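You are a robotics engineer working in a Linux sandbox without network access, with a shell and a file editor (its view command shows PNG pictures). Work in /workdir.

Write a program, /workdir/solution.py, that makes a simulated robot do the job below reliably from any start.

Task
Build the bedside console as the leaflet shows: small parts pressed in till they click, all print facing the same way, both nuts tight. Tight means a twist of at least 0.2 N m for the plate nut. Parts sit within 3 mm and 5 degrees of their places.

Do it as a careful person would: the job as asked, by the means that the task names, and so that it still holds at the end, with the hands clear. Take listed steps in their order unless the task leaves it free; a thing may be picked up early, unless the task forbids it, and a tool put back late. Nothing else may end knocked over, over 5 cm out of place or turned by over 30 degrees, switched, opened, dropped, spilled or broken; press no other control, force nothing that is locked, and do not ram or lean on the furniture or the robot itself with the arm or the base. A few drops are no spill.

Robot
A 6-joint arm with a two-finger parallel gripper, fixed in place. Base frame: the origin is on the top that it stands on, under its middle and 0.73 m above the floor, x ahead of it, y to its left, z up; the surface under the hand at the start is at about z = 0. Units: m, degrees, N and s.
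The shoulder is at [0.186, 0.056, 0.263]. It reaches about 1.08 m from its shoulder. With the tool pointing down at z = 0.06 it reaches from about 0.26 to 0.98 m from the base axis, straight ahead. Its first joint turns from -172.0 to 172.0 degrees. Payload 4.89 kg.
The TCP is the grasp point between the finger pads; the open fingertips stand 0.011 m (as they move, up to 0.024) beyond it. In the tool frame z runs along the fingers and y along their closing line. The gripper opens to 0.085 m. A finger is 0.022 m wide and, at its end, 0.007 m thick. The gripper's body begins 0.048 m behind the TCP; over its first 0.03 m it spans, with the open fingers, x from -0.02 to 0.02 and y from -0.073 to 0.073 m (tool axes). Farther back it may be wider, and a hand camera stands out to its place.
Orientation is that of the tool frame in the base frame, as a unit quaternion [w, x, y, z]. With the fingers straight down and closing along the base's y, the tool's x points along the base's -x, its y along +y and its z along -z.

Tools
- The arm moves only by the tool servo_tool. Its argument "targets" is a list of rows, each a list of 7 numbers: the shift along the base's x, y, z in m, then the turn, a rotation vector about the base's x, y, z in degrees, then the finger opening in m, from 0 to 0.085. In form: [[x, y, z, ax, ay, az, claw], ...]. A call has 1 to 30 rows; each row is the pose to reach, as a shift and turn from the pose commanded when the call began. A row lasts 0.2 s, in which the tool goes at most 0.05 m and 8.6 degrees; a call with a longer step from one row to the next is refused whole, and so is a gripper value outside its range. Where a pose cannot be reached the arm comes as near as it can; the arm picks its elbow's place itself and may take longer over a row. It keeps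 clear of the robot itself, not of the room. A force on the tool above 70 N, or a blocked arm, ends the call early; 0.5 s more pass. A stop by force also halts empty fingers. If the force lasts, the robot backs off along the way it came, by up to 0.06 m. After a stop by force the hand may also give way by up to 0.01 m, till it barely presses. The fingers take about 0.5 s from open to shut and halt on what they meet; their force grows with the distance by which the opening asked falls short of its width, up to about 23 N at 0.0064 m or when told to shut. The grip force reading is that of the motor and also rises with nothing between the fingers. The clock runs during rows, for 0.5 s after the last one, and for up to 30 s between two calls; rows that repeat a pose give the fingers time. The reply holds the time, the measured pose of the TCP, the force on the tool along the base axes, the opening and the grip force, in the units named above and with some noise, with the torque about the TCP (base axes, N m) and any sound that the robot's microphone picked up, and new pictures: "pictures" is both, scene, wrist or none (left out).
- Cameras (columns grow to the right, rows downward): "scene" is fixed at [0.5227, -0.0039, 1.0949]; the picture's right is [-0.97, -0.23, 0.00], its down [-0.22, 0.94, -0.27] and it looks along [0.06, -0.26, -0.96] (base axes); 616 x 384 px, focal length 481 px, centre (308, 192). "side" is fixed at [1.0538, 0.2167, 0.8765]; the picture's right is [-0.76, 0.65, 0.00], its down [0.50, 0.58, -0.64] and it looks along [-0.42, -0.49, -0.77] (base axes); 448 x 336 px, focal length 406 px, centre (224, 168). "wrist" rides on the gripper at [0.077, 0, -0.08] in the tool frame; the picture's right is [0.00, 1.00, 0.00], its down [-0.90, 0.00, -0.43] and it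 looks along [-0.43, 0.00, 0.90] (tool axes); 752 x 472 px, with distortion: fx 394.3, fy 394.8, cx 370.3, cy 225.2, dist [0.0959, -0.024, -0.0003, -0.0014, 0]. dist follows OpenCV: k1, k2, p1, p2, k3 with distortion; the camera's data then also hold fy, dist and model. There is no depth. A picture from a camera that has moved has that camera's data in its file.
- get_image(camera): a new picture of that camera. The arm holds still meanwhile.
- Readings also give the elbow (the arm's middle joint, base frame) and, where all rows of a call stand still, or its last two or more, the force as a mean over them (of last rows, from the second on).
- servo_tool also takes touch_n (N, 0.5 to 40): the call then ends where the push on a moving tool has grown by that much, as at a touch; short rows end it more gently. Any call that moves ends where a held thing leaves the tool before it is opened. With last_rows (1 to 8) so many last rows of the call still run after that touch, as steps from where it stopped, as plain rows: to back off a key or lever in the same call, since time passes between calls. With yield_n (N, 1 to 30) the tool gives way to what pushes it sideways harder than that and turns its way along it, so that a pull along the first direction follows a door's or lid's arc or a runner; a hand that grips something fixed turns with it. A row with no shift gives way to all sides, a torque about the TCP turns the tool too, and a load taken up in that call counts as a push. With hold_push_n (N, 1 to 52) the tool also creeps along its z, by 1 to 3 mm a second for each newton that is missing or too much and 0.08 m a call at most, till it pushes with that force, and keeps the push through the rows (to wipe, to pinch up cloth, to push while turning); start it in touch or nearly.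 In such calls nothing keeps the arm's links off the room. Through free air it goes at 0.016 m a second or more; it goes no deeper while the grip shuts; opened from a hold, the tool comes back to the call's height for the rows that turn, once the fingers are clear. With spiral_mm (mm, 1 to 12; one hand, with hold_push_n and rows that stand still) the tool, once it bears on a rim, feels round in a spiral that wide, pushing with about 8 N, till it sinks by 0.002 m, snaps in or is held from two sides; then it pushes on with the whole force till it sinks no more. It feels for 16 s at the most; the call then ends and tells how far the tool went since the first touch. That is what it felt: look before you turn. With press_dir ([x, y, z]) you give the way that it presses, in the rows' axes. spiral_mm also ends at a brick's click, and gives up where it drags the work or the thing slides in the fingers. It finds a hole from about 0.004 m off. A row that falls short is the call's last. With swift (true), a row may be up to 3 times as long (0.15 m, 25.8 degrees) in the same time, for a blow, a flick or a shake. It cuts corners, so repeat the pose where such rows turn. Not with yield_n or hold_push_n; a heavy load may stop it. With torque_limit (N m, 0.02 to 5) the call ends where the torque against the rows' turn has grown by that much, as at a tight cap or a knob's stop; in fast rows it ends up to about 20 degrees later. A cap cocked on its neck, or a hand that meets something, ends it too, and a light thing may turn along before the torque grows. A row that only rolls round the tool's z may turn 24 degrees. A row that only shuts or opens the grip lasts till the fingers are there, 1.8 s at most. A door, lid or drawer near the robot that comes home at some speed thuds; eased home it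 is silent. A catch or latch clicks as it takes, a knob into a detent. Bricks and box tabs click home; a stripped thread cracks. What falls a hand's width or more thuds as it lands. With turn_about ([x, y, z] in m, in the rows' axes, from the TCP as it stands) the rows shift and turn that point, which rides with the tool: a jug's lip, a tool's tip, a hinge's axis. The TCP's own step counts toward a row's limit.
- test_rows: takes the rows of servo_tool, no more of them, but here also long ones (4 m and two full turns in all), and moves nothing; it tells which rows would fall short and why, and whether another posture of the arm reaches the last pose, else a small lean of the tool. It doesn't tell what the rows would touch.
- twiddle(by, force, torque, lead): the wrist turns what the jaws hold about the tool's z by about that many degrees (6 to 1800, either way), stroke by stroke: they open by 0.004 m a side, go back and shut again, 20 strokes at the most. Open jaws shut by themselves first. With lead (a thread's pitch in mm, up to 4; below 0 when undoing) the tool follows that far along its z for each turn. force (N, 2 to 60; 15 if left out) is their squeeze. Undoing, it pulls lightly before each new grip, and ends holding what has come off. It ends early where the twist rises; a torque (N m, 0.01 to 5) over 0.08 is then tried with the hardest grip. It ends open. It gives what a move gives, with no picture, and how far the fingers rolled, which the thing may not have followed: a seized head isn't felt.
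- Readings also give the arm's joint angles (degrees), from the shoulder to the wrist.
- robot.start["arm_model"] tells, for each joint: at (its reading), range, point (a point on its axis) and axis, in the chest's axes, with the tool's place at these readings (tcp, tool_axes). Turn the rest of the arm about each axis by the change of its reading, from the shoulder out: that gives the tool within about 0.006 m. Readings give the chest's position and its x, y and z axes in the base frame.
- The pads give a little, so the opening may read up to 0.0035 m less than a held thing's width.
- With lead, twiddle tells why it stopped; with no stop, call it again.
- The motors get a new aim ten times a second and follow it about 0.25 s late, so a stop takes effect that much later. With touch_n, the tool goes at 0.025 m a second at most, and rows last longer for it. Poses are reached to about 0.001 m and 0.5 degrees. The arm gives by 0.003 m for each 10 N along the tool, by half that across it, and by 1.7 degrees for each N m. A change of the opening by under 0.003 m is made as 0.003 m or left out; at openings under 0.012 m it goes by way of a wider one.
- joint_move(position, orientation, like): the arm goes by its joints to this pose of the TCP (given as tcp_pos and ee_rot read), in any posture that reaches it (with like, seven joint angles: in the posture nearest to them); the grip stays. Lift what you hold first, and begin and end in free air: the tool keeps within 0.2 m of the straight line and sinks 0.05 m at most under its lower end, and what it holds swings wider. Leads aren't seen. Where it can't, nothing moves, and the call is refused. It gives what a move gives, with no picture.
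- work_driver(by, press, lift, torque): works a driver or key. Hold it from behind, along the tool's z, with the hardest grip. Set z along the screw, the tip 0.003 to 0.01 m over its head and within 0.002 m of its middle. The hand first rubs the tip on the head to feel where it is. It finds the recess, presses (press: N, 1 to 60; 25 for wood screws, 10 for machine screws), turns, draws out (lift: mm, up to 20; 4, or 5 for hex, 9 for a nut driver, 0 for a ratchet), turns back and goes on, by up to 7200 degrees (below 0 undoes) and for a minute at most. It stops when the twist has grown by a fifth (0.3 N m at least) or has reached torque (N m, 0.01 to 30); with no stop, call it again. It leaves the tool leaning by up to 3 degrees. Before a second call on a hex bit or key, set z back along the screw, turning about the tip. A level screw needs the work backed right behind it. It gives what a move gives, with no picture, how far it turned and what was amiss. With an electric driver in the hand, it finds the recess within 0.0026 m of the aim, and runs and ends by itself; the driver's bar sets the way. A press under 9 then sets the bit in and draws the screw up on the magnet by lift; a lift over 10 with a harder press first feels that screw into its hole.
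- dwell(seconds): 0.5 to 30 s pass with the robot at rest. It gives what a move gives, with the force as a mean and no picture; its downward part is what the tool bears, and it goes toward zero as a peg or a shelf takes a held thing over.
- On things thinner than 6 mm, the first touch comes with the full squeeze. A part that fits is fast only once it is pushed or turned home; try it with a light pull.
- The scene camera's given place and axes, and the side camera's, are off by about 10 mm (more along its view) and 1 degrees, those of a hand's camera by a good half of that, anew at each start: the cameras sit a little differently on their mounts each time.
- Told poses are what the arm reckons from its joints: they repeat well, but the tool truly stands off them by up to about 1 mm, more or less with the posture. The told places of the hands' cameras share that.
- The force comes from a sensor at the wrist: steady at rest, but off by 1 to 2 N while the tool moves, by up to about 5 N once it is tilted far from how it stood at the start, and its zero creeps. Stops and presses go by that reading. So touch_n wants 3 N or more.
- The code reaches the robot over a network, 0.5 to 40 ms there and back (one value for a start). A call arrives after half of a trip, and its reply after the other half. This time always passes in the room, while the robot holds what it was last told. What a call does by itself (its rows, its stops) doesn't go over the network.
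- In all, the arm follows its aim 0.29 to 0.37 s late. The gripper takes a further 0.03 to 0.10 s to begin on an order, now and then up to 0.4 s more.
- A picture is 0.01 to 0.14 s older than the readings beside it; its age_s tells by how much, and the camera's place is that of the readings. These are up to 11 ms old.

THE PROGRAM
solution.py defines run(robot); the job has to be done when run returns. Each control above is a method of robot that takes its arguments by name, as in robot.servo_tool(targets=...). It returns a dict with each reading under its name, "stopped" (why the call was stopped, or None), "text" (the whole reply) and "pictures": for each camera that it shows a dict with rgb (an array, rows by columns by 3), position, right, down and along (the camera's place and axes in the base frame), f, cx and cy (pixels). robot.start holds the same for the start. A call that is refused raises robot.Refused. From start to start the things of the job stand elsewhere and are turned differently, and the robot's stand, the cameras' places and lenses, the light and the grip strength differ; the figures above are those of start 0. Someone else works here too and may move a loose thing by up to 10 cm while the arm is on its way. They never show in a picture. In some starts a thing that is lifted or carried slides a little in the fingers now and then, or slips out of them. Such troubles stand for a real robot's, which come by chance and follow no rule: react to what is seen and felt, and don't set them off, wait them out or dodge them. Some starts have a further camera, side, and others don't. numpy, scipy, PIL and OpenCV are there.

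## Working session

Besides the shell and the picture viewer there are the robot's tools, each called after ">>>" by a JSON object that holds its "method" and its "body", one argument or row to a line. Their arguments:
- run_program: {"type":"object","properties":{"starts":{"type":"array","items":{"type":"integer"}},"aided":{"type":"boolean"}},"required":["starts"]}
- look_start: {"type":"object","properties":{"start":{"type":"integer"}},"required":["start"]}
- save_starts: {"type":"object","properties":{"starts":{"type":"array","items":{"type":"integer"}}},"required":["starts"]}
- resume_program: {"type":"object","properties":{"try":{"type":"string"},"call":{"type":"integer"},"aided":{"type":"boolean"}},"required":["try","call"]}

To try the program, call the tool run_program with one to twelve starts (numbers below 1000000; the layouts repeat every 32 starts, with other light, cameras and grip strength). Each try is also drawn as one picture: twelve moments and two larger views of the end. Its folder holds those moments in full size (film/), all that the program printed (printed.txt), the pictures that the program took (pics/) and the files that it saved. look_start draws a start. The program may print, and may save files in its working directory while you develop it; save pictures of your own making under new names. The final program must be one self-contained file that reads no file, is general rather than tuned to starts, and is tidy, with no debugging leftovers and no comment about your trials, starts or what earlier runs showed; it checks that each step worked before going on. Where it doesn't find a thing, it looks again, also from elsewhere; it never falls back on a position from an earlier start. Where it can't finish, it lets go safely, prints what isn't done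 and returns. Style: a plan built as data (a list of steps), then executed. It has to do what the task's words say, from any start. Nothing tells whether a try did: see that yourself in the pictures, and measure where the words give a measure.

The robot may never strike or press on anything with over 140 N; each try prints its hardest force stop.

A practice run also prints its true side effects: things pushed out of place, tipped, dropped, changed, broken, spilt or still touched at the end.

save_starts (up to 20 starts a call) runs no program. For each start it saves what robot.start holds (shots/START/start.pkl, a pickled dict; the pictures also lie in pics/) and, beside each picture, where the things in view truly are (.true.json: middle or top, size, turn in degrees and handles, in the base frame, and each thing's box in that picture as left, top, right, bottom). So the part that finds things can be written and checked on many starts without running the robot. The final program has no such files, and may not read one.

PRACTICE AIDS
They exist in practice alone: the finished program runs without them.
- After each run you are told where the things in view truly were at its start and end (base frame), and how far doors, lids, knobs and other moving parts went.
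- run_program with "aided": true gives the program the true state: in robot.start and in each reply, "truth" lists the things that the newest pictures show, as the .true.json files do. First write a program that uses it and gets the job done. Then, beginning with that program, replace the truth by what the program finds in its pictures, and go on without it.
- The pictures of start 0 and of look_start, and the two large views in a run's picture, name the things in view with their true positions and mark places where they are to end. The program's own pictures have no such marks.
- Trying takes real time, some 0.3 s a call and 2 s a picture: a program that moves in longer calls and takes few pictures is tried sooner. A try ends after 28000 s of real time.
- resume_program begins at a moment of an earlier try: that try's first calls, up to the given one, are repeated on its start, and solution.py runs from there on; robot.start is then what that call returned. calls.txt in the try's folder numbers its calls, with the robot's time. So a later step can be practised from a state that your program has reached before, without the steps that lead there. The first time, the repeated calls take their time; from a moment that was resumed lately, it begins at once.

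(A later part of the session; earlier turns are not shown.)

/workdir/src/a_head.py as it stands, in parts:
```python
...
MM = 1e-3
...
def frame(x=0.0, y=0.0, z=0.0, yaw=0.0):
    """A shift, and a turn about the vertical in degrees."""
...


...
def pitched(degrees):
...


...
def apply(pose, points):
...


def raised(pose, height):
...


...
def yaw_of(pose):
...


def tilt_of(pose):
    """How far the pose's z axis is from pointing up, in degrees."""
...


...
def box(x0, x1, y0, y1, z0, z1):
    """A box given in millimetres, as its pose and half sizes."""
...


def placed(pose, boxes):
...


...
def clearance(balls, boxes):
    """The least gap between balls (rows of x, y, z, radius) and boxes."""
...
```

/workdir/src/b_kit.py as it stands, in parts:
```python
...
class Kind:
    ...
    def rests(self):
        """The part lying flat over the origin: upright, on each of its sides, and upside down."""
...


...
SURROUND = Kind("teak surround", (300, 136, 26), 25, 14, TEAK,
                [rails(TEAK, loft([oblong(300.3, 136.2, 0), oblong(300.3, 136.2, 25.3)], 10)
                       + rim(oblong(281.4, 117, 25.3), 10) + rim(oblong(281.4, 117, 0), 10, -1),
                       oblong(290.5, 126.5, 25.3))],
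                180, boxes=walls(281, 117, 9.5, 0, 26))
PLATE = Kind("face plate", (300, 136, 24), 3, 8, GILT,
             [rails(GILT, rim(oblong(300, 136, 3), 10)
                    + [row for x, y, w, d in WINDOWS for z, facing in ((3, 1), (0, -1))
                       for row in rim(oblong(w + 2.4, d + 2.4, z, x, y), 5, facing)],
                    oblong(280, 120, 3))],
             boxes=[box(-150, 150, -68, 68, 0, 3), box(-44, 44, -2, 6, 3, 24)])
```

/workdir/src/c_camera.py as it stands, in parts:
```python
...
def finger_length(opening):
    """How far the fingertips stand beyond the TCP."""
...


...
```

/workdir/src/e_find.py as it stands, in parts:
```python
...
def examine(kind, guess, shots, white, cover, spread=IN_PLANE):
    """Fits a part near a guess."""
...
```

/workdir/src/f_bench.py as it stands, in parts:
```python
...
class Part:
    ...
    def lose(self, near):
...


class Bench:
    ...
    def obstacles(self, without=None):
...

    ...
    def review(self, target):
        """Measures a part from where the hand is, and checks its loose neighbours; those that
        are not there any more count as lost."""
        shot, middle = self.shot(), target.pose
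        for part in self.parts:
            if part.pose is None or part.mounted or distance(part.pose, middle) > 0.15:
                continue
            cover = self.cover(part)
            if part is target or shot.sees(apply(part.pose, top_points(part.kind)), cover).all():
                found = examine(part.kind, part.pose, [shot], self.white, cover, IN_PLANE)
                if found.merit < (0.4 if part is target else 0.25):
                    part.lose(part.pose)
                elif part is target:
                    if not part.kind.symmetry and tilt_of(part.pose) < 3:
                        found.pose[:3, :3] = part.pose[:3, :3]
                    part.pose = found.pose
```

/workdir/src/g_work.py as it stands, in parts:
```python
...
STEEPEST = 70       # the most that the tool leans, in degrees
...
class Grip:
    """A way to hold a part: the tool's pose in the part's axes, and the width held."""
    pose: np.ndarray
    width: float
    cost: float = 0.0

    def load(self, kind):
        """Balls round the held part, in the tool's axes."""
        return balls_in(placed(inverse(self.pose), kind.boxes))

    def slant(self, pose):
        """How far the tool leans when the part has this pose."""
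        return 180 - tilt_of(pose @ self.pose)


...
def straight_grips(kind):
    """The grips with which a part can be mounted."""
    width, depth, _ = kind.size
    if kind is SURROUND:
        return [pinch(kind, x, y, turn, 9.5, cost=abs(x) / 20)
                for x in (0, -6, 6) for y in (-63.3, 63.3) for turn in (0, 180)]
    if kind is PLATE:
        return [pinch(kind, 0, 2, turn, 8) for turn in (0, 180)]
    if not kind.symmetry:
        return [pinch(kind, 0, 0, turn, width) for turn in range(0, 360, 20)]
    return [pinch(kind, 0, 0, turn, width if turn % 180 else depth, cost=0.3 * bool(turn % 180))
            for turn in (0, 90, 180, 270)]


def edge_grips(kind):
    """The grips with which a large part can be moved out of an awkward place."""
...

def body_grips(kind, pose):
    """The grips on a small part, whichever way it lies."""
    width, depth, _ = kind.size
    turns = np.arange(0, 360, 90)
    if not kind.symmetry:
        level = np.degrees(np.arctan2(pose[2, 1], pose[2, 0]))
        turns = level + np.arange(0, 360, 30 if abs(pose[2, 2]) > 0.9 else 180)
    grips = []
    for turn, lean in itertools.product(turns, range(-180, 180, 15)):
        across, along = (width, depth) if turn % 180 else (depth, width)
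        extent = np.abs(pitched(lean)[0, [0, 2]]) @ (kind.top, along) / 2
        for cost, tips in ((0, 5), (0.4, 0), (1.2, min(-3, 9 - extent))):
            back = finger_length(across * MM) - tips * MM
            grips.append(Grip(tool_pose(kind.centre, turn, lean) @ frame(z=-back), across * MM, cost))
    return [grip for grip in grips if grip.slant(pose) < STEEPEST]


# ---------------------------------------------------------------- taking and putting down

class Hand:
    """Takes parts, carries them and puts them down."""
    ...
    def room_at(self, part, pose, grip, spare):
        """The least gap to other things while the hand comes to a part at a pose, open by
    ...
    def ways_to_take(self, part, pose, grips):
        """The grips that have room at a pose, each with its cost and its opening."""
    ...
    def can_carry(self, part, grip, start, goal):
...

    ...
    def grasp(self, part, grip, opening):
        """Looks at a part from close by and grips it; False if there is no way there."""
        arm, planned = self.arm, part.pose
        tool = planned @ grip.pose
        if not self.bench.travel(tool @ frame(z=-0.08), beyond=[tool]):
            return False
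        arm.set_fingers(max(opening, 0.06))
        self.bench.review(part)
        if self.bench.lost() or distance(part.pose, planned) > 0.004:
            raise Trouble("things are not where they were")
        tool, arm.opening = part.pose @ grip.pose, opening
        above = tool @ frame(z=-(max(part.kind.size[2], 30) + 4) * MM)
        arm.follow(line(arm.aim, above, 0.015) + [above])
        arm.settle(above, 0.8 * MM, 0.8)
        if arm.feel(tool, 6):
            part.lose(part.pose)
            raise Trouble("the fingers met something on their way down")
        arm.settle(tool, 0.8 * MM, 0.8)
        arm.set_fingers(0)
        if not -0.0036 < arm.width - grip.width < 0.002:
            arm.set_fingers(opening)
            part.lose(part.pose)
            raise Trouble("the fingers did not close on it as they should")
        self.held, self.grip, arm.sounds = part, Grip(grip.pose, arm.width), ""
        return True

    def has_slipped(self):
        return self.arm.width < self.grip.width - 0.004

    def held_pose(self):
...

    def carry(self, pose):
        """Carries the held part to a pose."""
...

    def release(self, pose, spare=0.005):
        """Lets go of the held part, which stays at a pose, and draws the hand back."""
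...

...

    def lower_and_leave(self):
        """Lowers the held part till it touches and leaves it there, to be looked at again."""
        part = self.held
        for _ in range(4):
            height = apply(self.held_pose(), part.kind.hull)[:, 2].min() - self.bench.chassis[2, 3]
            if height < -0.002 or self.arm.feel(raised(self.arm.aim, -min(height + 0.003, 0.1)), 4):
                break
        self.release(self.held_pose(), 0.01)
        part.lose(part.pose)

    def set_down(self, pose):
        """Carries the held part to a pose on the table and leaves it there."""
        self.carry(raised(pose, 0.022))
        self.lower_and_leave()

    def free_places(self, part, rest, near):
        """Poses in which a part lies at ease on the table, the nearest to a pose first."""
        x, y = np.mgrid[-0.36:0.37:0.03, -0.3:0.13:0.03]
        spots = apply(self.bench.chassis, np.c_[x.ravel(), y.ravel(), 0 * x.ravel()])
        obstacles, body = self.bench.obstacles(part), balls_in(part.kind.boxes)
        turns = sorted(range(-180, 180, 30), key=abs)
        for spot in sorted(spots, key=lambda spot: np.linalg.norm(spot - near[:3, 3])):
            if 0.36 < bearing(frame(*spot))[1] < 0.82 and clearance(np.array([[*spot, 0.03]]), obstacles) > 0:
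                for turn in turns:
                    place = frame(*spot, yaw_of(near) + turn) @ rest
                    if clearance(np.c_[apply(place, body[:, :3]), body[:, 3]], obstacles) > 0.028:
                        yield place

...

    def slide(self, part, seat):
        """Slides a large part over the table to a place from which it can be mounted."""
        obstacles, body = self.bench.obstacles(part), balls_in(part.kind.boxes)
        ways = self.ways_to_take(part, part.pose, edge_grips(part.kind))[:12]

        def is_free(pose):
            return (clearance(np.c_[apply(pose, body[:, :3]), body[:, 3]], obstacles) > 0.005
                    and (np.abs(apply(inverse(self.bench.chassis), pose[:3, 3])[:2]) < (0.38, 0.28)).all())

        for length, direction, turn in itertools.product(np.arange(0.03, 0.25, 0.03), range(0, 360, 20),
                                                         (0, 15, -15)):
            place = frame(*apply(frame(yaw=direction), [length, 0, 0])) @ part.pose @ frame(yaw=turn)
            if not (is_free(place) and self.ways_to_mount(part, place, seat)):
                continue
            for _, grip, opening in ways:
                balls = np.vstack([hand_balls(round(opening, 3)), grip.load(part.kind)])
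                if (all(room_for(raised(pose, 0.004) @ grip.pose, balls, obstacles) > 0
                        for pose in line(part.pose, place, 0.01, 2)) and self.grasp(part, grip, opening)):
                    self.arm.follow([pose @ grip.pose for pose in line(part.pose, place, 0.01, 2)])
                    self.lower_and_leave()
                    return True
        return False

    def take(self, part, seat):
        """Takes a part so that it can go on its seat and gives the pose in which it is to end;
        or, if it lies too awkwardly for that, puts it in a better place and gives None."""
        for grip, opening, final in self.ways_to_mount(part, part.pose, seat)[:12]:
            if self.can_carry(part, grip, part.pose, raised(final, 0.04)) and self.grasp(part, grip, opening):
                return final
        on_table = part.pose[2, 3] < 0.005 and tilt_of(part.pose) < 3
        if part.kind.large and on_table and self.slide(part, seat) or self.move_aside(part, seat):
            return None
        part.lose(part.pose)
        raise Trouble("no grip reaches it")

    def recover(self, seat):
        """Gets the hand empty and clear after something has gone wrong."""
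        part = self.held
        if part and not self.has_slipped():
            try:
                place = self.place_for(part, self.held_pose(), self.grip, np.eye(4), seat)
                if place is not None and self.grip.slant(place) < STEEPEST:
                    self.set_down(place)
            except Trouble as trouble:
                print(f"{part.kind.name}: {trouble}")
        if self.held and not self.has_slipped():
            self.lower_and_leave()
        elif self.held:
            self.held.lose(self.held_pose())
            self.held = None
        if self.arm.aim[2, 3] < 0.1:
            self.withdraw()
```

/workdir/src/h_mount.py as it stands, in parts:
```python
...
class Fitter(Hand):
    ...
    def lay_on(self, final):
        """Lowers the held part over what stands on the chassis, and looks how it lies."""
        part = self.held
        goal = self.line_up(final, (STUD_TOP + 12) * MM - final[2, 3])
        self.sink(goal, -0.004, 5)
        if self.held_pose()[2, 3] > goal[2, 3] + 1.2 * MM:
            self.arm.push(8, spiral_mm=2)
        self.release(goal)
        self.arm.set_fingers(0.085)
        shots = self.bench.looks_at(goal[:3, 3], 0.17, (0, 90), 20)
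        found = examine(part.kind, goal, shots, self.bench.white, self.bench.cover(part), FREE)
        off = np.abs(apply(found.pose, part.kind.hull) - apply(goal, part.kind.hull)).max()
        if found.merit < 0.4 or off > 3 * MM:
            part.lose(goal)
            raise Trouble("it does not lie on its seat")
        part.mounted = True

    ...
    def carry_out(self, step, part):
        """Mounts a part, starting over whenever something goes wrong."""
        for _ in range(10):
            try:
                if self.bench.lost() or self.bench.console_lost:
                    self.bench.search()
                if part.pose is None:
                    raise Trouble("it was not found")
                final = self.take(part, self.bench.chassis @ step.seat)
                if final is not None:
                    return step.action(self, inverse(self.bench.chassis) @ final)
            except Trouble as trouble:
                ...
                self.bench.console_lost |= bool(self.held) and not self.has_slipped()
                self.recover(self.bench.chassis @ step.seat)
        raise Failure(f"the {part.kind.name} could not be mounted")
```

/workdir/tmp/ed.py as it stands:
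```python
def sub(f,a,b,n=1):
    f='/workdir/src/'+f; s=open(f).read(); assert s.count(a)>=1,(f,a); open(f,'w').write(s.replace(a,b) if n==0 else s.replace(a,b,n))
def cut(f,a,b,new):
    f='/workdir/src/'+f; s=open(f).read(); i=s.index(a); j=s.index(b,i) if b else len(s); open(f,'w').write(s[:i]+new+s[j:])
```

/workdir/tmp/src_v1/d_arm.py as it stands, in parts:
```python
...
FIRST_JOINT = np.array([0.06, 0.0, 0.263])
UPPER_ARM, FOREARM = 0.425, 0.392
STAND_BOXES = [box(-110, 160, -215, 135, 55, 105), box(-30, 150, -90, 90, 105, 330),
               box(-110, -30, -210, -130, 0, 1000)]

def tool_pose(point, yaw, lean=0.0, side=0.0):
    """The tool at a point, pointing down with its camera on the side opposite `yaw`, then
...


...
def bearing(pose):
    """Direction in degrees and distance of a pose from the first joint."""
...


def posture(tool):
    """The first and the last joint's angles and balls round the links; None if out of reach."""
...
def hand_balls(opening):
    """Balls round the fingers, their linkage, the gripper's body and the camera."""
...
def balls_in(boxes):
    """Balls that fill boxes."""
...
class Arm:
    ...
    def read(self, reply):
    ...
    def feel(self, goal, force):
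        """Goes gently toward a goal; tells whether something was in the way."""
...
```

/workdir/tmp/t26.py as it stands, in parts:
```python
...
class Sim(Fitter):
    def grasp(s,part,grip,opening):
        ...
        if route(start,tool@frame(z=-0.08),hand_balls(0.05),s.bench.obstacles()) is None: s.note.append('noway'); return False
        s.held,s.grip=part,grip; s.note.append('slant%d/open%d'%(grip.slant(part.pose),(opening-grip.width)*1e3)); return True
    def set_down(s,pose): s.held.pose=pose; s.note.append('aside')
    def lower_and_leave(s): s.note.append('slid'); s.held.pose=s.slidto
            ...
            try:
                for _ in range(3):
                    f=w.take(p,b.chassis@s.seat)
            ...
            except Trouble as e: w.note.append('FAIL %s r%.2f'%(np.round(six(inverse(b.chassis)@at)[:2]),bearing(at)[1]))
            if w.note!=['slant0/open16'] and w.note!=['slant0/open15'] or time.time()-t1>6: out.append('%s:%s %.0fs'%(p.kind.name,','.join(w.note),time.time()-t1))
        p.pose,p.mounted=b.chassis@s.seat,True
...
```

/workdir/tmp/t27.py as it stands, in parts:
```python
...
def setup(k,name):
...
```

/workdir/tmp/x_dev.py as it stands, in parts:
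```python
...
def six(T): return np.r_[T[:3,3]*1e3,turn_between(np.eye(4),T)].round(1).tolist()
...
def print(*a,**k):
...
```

View /workdir/tmp/m1.png

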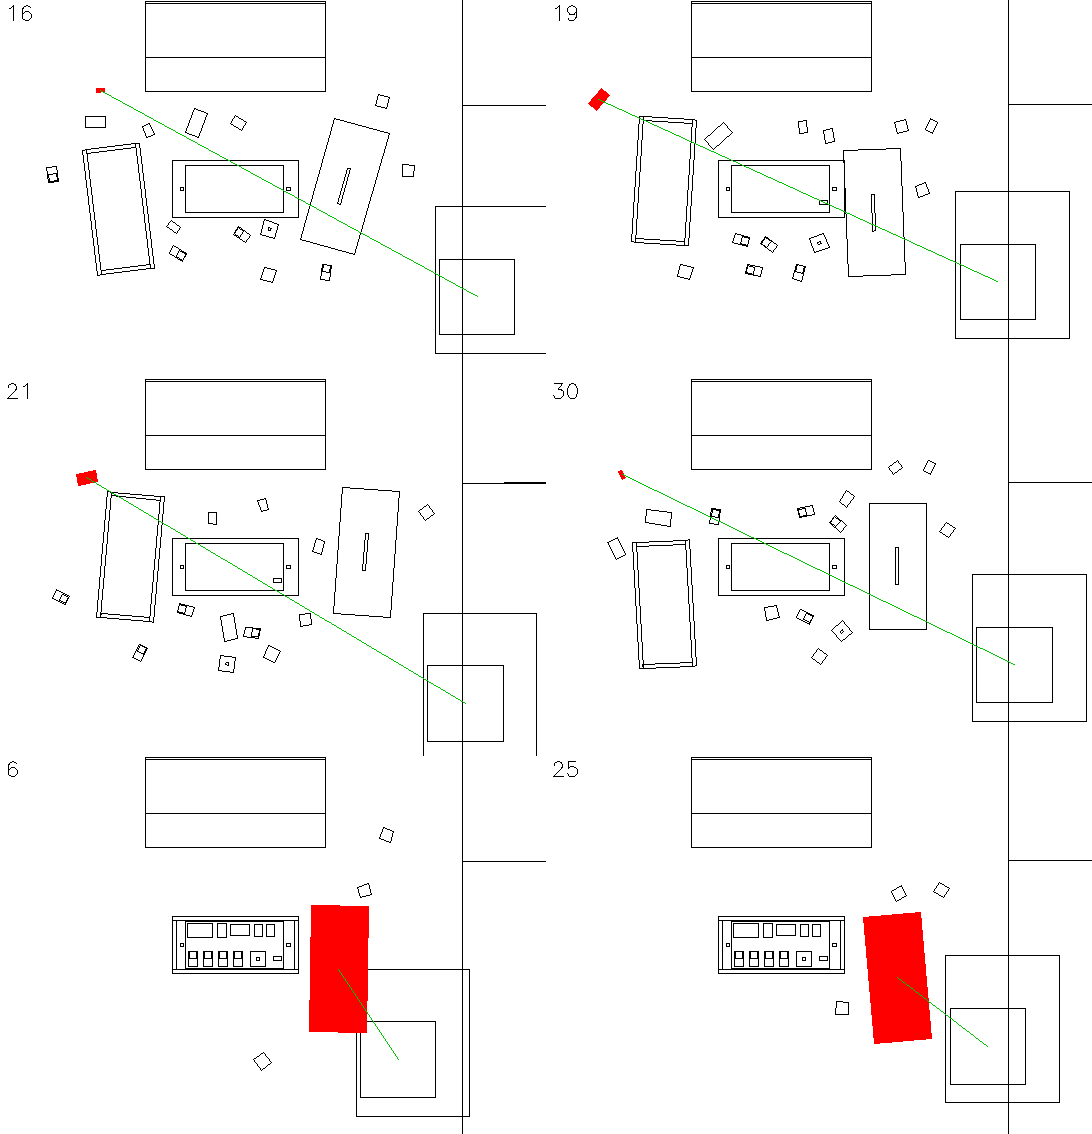

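```bash
cd /workdir; cat > tmp/t29.py <<'E'
exec(open('/workdir/tmp/t27.py').read().split("if __name__")[0])
for k in (25,6,9,12,18,27,15,26,31):
    b,w,p,seat=setup(k,'face plate'); ob=b.obstacles(p); print(k,'at',six(p.pose)[:2],round(yaw_of(p.pose)),'r %.3f'%bearing(p.pose)[1])
    for g in straight_grips(PLATE):
        tool=p.pose@g.pose; P=posture(tool)
        if not P: print('   no posture'); continue
        hb=hand_balls(0.018); H=np.c_[apply(tool,hb[:,:3]),hb[:,3]]; L=g.load(PLATE); LB=np.c_[apply(tool,L[:,:3]),L[:,3]]
        print('   roll %d room %.1f'%(P[1],w.room_at(p,p.pose,g,0.01)*1e3),'hand %.1f'%(clearance(H,ob)*1e3),'arm %.1f'%(clearance(P[2],ob)*1e3),'carry',w.can_carry(p,g,p.pose,raised(seat,0.05)),'load up',[round(clearance(LB+[0,0,z,0],STAND_BOXES)*1e3) for z in (0,0.03,0.06,0.1)],'seat',posture(seat@g.pose) and round(posture(seat@g.pose)[1]))
E
python3 tmp/t29.py
```

```text
25 at [ 275. -163.] -85 r 0.270
   roll 18 room -35.1 hand 43.2 arm -27.1 carry True load up [62, 41, 35, 35] seat 140
   roll -161 room -35.1 hand 43.2 arm -27.1 carry True load up [62, 41, 35, 35] seat -40
6 at [ 201. -215.] -91 r 0.257
   no posture
   no posture
9 at [ 271. -201.] -92 r 0.291
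   roll 21 room -11.9 hand 39.0 arm -3.9 carry True load up [67, 48, 43, 43] seat 141
   roll -158 room -11.9 hand 39.0 arm -3.9 carry True load up [67, 48, 43, 43] seat -39
12 at [ 210. -307.] -94 r 0.342
   roll 7 room 9.5 hand 37.7 arm 23.6 carry False load up [49, 19, -10, -8] seat 127
   no posture
18 at [ 229. -347.] -87 r 0.386
   roll 2 room 9.5 hand 58.1 arm 32.3 carry False load up [49, 19, -7, -7] seat 130
   no posture
27 at [363. -35.] -44 r 0.305
   roll 11 room -4.0 hand 45.8 arm 4.0 carry True load up [72, 55, 50, 50] seat 138
   roll -168 room -4.0 hand 45.8 arm 4.0 carry True load up [72, 55, 50, 50] seat -42
15 at [288. -37.] -49 r 0.231
   no posture
   no posture
26 at [288. -44.] -50 r 0.232
   no posture
   no posture
31 at [ 228. -190.] -95 r 0.254
   no posture
   no posture
```

```bash
cd /workdir; python3 - <<'E'
exec(open('/workdir/tmp/ed.py').read())
cut('d_arm.py','STAND_BOXES =','def tool_pose','''STAND_BOXES = [box(-110, 160, -215, 135, 55, 105), box(-110, -30, -210, -130, 0, 1000)] + [
    (frame(FIRST_JOINT[0], yaw=turn) @ pose, half) for turn in (0, 45, 90, 135)
    for pose, half in (box(-80, 80, -33, 33, 105, 150), box(-66, 66, -27, 27, 150, 330))]


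''')
sub('g_work.py','''    """A way to hold a part: the tool's pose in the part's axes, and the width held."""
    pose: np.ndarray
    width: float
    cost: float = 0.0
''','''    """A way to hold a part: the tool's pose in the part's axes, the width between the fingers,
    and how much of that is lost as they shut and turn the part square."""
    pose: np.ndarray
    width: float
    cost: float = 0.0
    askew: float = 0.0
''')
cut('g_work.py','def body_grips','# ---------------------------------------------------------------- taking','''def body_grips(kind, pose):
    """The grips on a small part, whichever way it lies."""
    width, depth, _ = kind.size
    turns, skews = np.arange(0, 360, 90), (0, 14, -14, 28, -28) if tilt_of(pose) < 3 else (0,)
    if not kind.symmetry:
        level = np.degrees(np.arctan2(pose[2, 1], pose[2, 0]))
        turns, skews = level + np.arange(0, 360, 20 if abs(pose[2, 2]) > 0.9 else 180), (0,)
    grips = []
    for turn, skew, lean in itertools.product(turns, skews, range(-180, 180, 12)):
        across, along = (width, depth) if turn % 180 else (depth, width)
        spanned = np.abs(frame(yaw=skew)[0, :2]) @ (across, along)
        extent = np.abs(pitched(lean)[0, [0, 2]]) @ (kind.top, along) / 2
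        for cost, tips in ((0, 5), (0.4, 0), (1.2, min(-3, 9 - extent))):
            back = finger_length(across * MM) - tips * MM
            grips.append(Grip(tool_pose(kind.centre, turn + skew, lean) @ frame(z=-back), spanned * MM,
                              cost + abs(skew) / 14, (spanned - across) * MM))
    return [grip for grip in grips if grip.slant(pose) < STEEPEST]


''')
sub('g_work.py','-0.0036 < arm.width - grip.width < 0.002','-0.0036 - grip.askew < arm.width - grip.width < 0.002')
sub('g_work.py','return self.arm.width < self.grip.width - 0.004','return self.arm.width < 0.004')
sub('g_work.py','''    def lower_and_leave(self):
        """Lowers the held part till it touches and leaves it there, to be looked at again."""
        part = self.held
        for _ in range(4):
            height = apply(self.held_pose(), part.kind.hull)[:, 2].min() - self.bench.chassis[2, 3]
            if height < -0.002 or self.arm.feel(raised(self.arm.aim, -min(height + 0.003, 0.1)), 4):
                break
        self.release(self.held_pose(), 0.01)
        part.lose(part.pose)

    def set_down(self, pose):
        """Carries the held part to a pose on the table and leaves it there."""
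        self.carry(raised(pose, 0.022))
        self.lower_and_leave()
''','''    def lower_and_leave(self, expected=None):
        """Lowers the held part till it touches and leaves it there. Unless it is known what
        pose that gives it, it has to be sought again."""
        part = self.held
        for _ in range(4):
            height = apply(self.held_pose(), part.kind.hull)[:, 2].min() - self.bench.chassis[2, 3]
            if height < -0.002 or self.arm.feel(raised(self.arm.aim, -min(height + 0.003, 0.1)), 4):
                break
        self.release(self.held_pose() if expected is None else expected, 0.01)
        if expected is None:
            part.lose(part.pose)

    def set_down(self, pose, certain=False):
        """Carries the held part to a pose on the table and leaves it there."""
        self.carry(raised(pose, 0.022))
        self.lower_and_leave(pose if certain else None)
''')
cut('g_work.py','    def free_places','    def slide','''    def free_places(self, part, rest, near, keep_free):
        """Poses in which a part lies at ease on the table, the nearest to a pose first."""
        x, y = np.mgrid[-0.36:0.37:0.03, -0.3:0.13:0.03]
        spots = apply(self.bench.chassis, np.c_[x.ravel(), y.ravel(), 0 * x.ravel()])
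        obstacles, body = self.bench.obstacles(part) + list(keep_free), balls_in(part.kind.boxes)
        turns = sorted(range(-180, 180, 30), key=abs)
        for spot in sorted(spots, key=lambda spot: np.linalg.norm(spot - near[:3, 3])):
            if 0.38 < bearing(frame(*spot))[1] < 0.8 and clearance(np.array([[*spot, 0.03]]), obstacles) > 0:
                for turn in turns:
                    place = frame(*spot, yaw_of(near) + turn) @ rest
                    if clearance(np.c_[apply(place, body[:, :3]), body[:, 3]], obstacles) > 0.028:
                        yield place

    def place_for(self, part, pose, grip, rest, keep_free=()):
        """A free place to which the hand can take a part from a pose to leave it lying so, and
        where it can take it again from above; None if there is none."""
        for place in itertools.islice(self.free_places(part, rest, pose, keep_free), 150):
            if (self.room_at(part, place, grip, 0.01) > 0.002
                    and (tilt_of(rest) or self.ways_to_take(part, place, straight_grips(part.kind)))
                    and self.can_carry(part, grip, pose, raised(place, 0.022))):
                return place
        return None

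    def move_aside(self, part, keep_free=()):
        """Puts a part on a free place of the table, upright if the hand can turn it so far."""
        kind, upright = part.kind, tilt_of(part.pose) < 3
        grips = ([grip for grip in edge_grips(kind) if not grip.cost] if kind.large
                 else body_grips(kind, part.pose))
        ways = self.ways_to_take(part, part.pose, grips)
        for rest in itertools.islice(kind.rests(), 1 if kind.large or upright else 5):
            able = [way for way in ways if way[1].slant(rest) < STEEPEST]
            for _, grip, opening in sorted(able, key=lambda way: way[0] + way[1].slant(rest) / 40)[:10]:
                place = self.place_for(part, part.pose, grip, rest, keep_free)
                if place is not None and self.grasp(part, grip, opening):
                    self.set_down(place, upright and not grip.askew)
                    return True
        return False

    def clear_round(self, part):
        """Moves the nearest loose small part out of the way of another."""
        zone = [(pose, half + 0.11) for pose, half in placed(part.pose, part.kind.boxes)]
        gaps = {other: clearance(np.array([[*other.pose[:3, 3], 0]]), zone) for other in self.bench.parts
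                if other.pose is not None and not (other is part or other.mounted or other.kind.large)}
        return any(self.move_aside(other, zone) for other in sorted(gaps, key=gaps.get) if gaps[other] < 0)

''')
sub('g_work.py','''                    self.lower_and_leave()
                    return True''','''                    self.lower_and_leave(place)
                    return True''')
sub('g_work.py','''        if part.kind.large and on_table and self.slide(part, seat) or self.move_aside(part, seat):
            return None''','''        if (part.kind.large and on_table and self.slide(part, seat) or self.move_aside(part)
                or self.clear_round(part)):
            return None''')
sub('g_work.py','def recover(self, seat):','def recover(self):')
sub('g_work.py','self.grip, np.eye(4), seat)','self.grip, np.eye(4))')
sub('h_mount.py','self.recover(self.bench.chassis @ step.seat)','self.recover()')
sub('g_work.py','''    if kind is SURROUND:
        places = ([(x, y, 0, 9.5) for x in (0, -60, 60, -110, 110) for y in (-63.3, 63.3)]
                  + [(x, 0, 90, 9.5) for x in (-145.3, 145.3)])''','''    if kind is SURROUND:
        places = ([(x, y, 0, 9.5) for x in (0, -60, 60, -110, 110) for y in (-63.3, 63.3)]
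                  + [(x, 0, 90, 9.5) for x in (-145.3, 145.3)])''')
cut('f_bench.py','''                found = examine(part.kind, part.pose, [shot]''','''                if found.merit <''','''                shifts = [(0, 0)] + [(x * step, y * step) for x, y in ((1, 0), (-1, 0), (0, 1), (0, -1))
                                     for step in (4 * MM, 8 * MM) if part is target]
                found = max((examine(part.kind, raised_by(part.pose, x, y), [shot], self.white, cover)
                             for x, y in shifts), key=lambda sighting: sighting.merit)
''')
sub('f_bench.py','raised_by(part.pose, x, y)','frame(*apply(frame(yaw=yaw_of(part.pose)), [x, y, 0])) @ part.pose')
E
sed -i 's/def set_down(s,pose)/def set_down(s,pose,c=0)/; s/def lower_and_leave(s): s.note.append(.slid.); s.held.pose=s.slidto/def lower_and_leave(s,e): s.note.append("slid%d"%(distance(e,s.held.pose)*1e3)); s.held.pose=e/; s/for _ in range(3):/for _ in range(5):/' tmp/t26.py
sed -i "s|s.note.append('slant%d/open%d'%(grip.slant(part.pose),(opening-grip.width)\*1e3))|s.note.append('%s%d/%d%s'%(part.kind.name[-3:],grip.slant(part.pose)+.5,(opening-grip.width)*1e3+.5,'K' if grip.askew else ''))|; s|if w.note!=\['slant0/open16'\] and w.note!=\['slant0/open15'\] or time.time()-t1>6: out.append('%s:%s %.0fs'%(p.kind.name,','.join(w.note),time.time()-t1))|if not(len(w.note)==1 and w.note[0].endswith('0/16')) or time.time()-t1>6: out.append(','.join(w.note[:-1] if w.note[-1].endswith('0/16') else w.note).replace(',aside','').replace('noway,','n')+(' %.0fs'%(time.time()-t1) if time.time()-t1>4 else ''))|" tmp/t26.py
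(python3 tmp/t26.py $(seq 0 2 31) > tmp/o1.txt 2>&1 &) ; timeout 560 python3 tmp/t26.py $(seq 1 2 31) > tmp/o2.txt 2>&1; sleep 30; sort -n tmp/o1.txt tmp/o2.txt | cut -c1-230
```

```text
0 5s ery24/16K; nut12/16
1 6s use24/16; ery24/16; nut24/16
2 11s ery12/16; nnnnnnnnnnnncap12/16 5s; nut24/16
3 4s ule0/10; tch36/16
4 6s use12/16; nut12/16
5 7s ery12/16; nut12/16
7 6s ery12/16; lay0/6
9 5s ery24/16; nut24/16
11 4s use12/16; und15/16,slid30
13 8s ery24/16; nut12/16; nut12/16
15 9s ule0/16; tch0/16; ate15/16,slid60; cap24/16
17 7s use12/16; ery36/16; nut12/16
19 4s ery36/16
21 7s use24/16; ery36/16K; tch24/16; nut12/16
23 6s use36/16; nut12/16
25 6s ate0/6; nut12/16
27 4s 
29 9s use24/16; tch24/16; cap12/16; nut24/16; nut12/16
31 10s lay0/16; tch0/10; ate15/16,slid29,ate0/6; nut36/16; nut24/16
```

```bash
cd /workdir; ps aux | grep -v grep | grep python | head; ls; wc -l src/*.py; cat tmp/o1.txt | tail -30
```

```text
body.py
build.py
dev.py
fitgeo.py
lib0.py
lib1.py
mkres.py
montage.py
pics
runs
shots
solution.py
src
start0
tmp
v0.py
  128 src/a_head.py
  218 src/b_kit.py
  238 src/c_camera.py
  237 src/d_arm.py
  351 src/e_find.py
  276 src/f_bench.py
  301 src/g_work.py
  134 src/h_mount.py
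   48 src/i_plan.py
 1931 total
0 5s ery24/16K; nut12/16
2 11s ery12/16; nnnnnnnnnnnncap12/16 5s; nut24/16
4 6s use12/16; nut12/16
```

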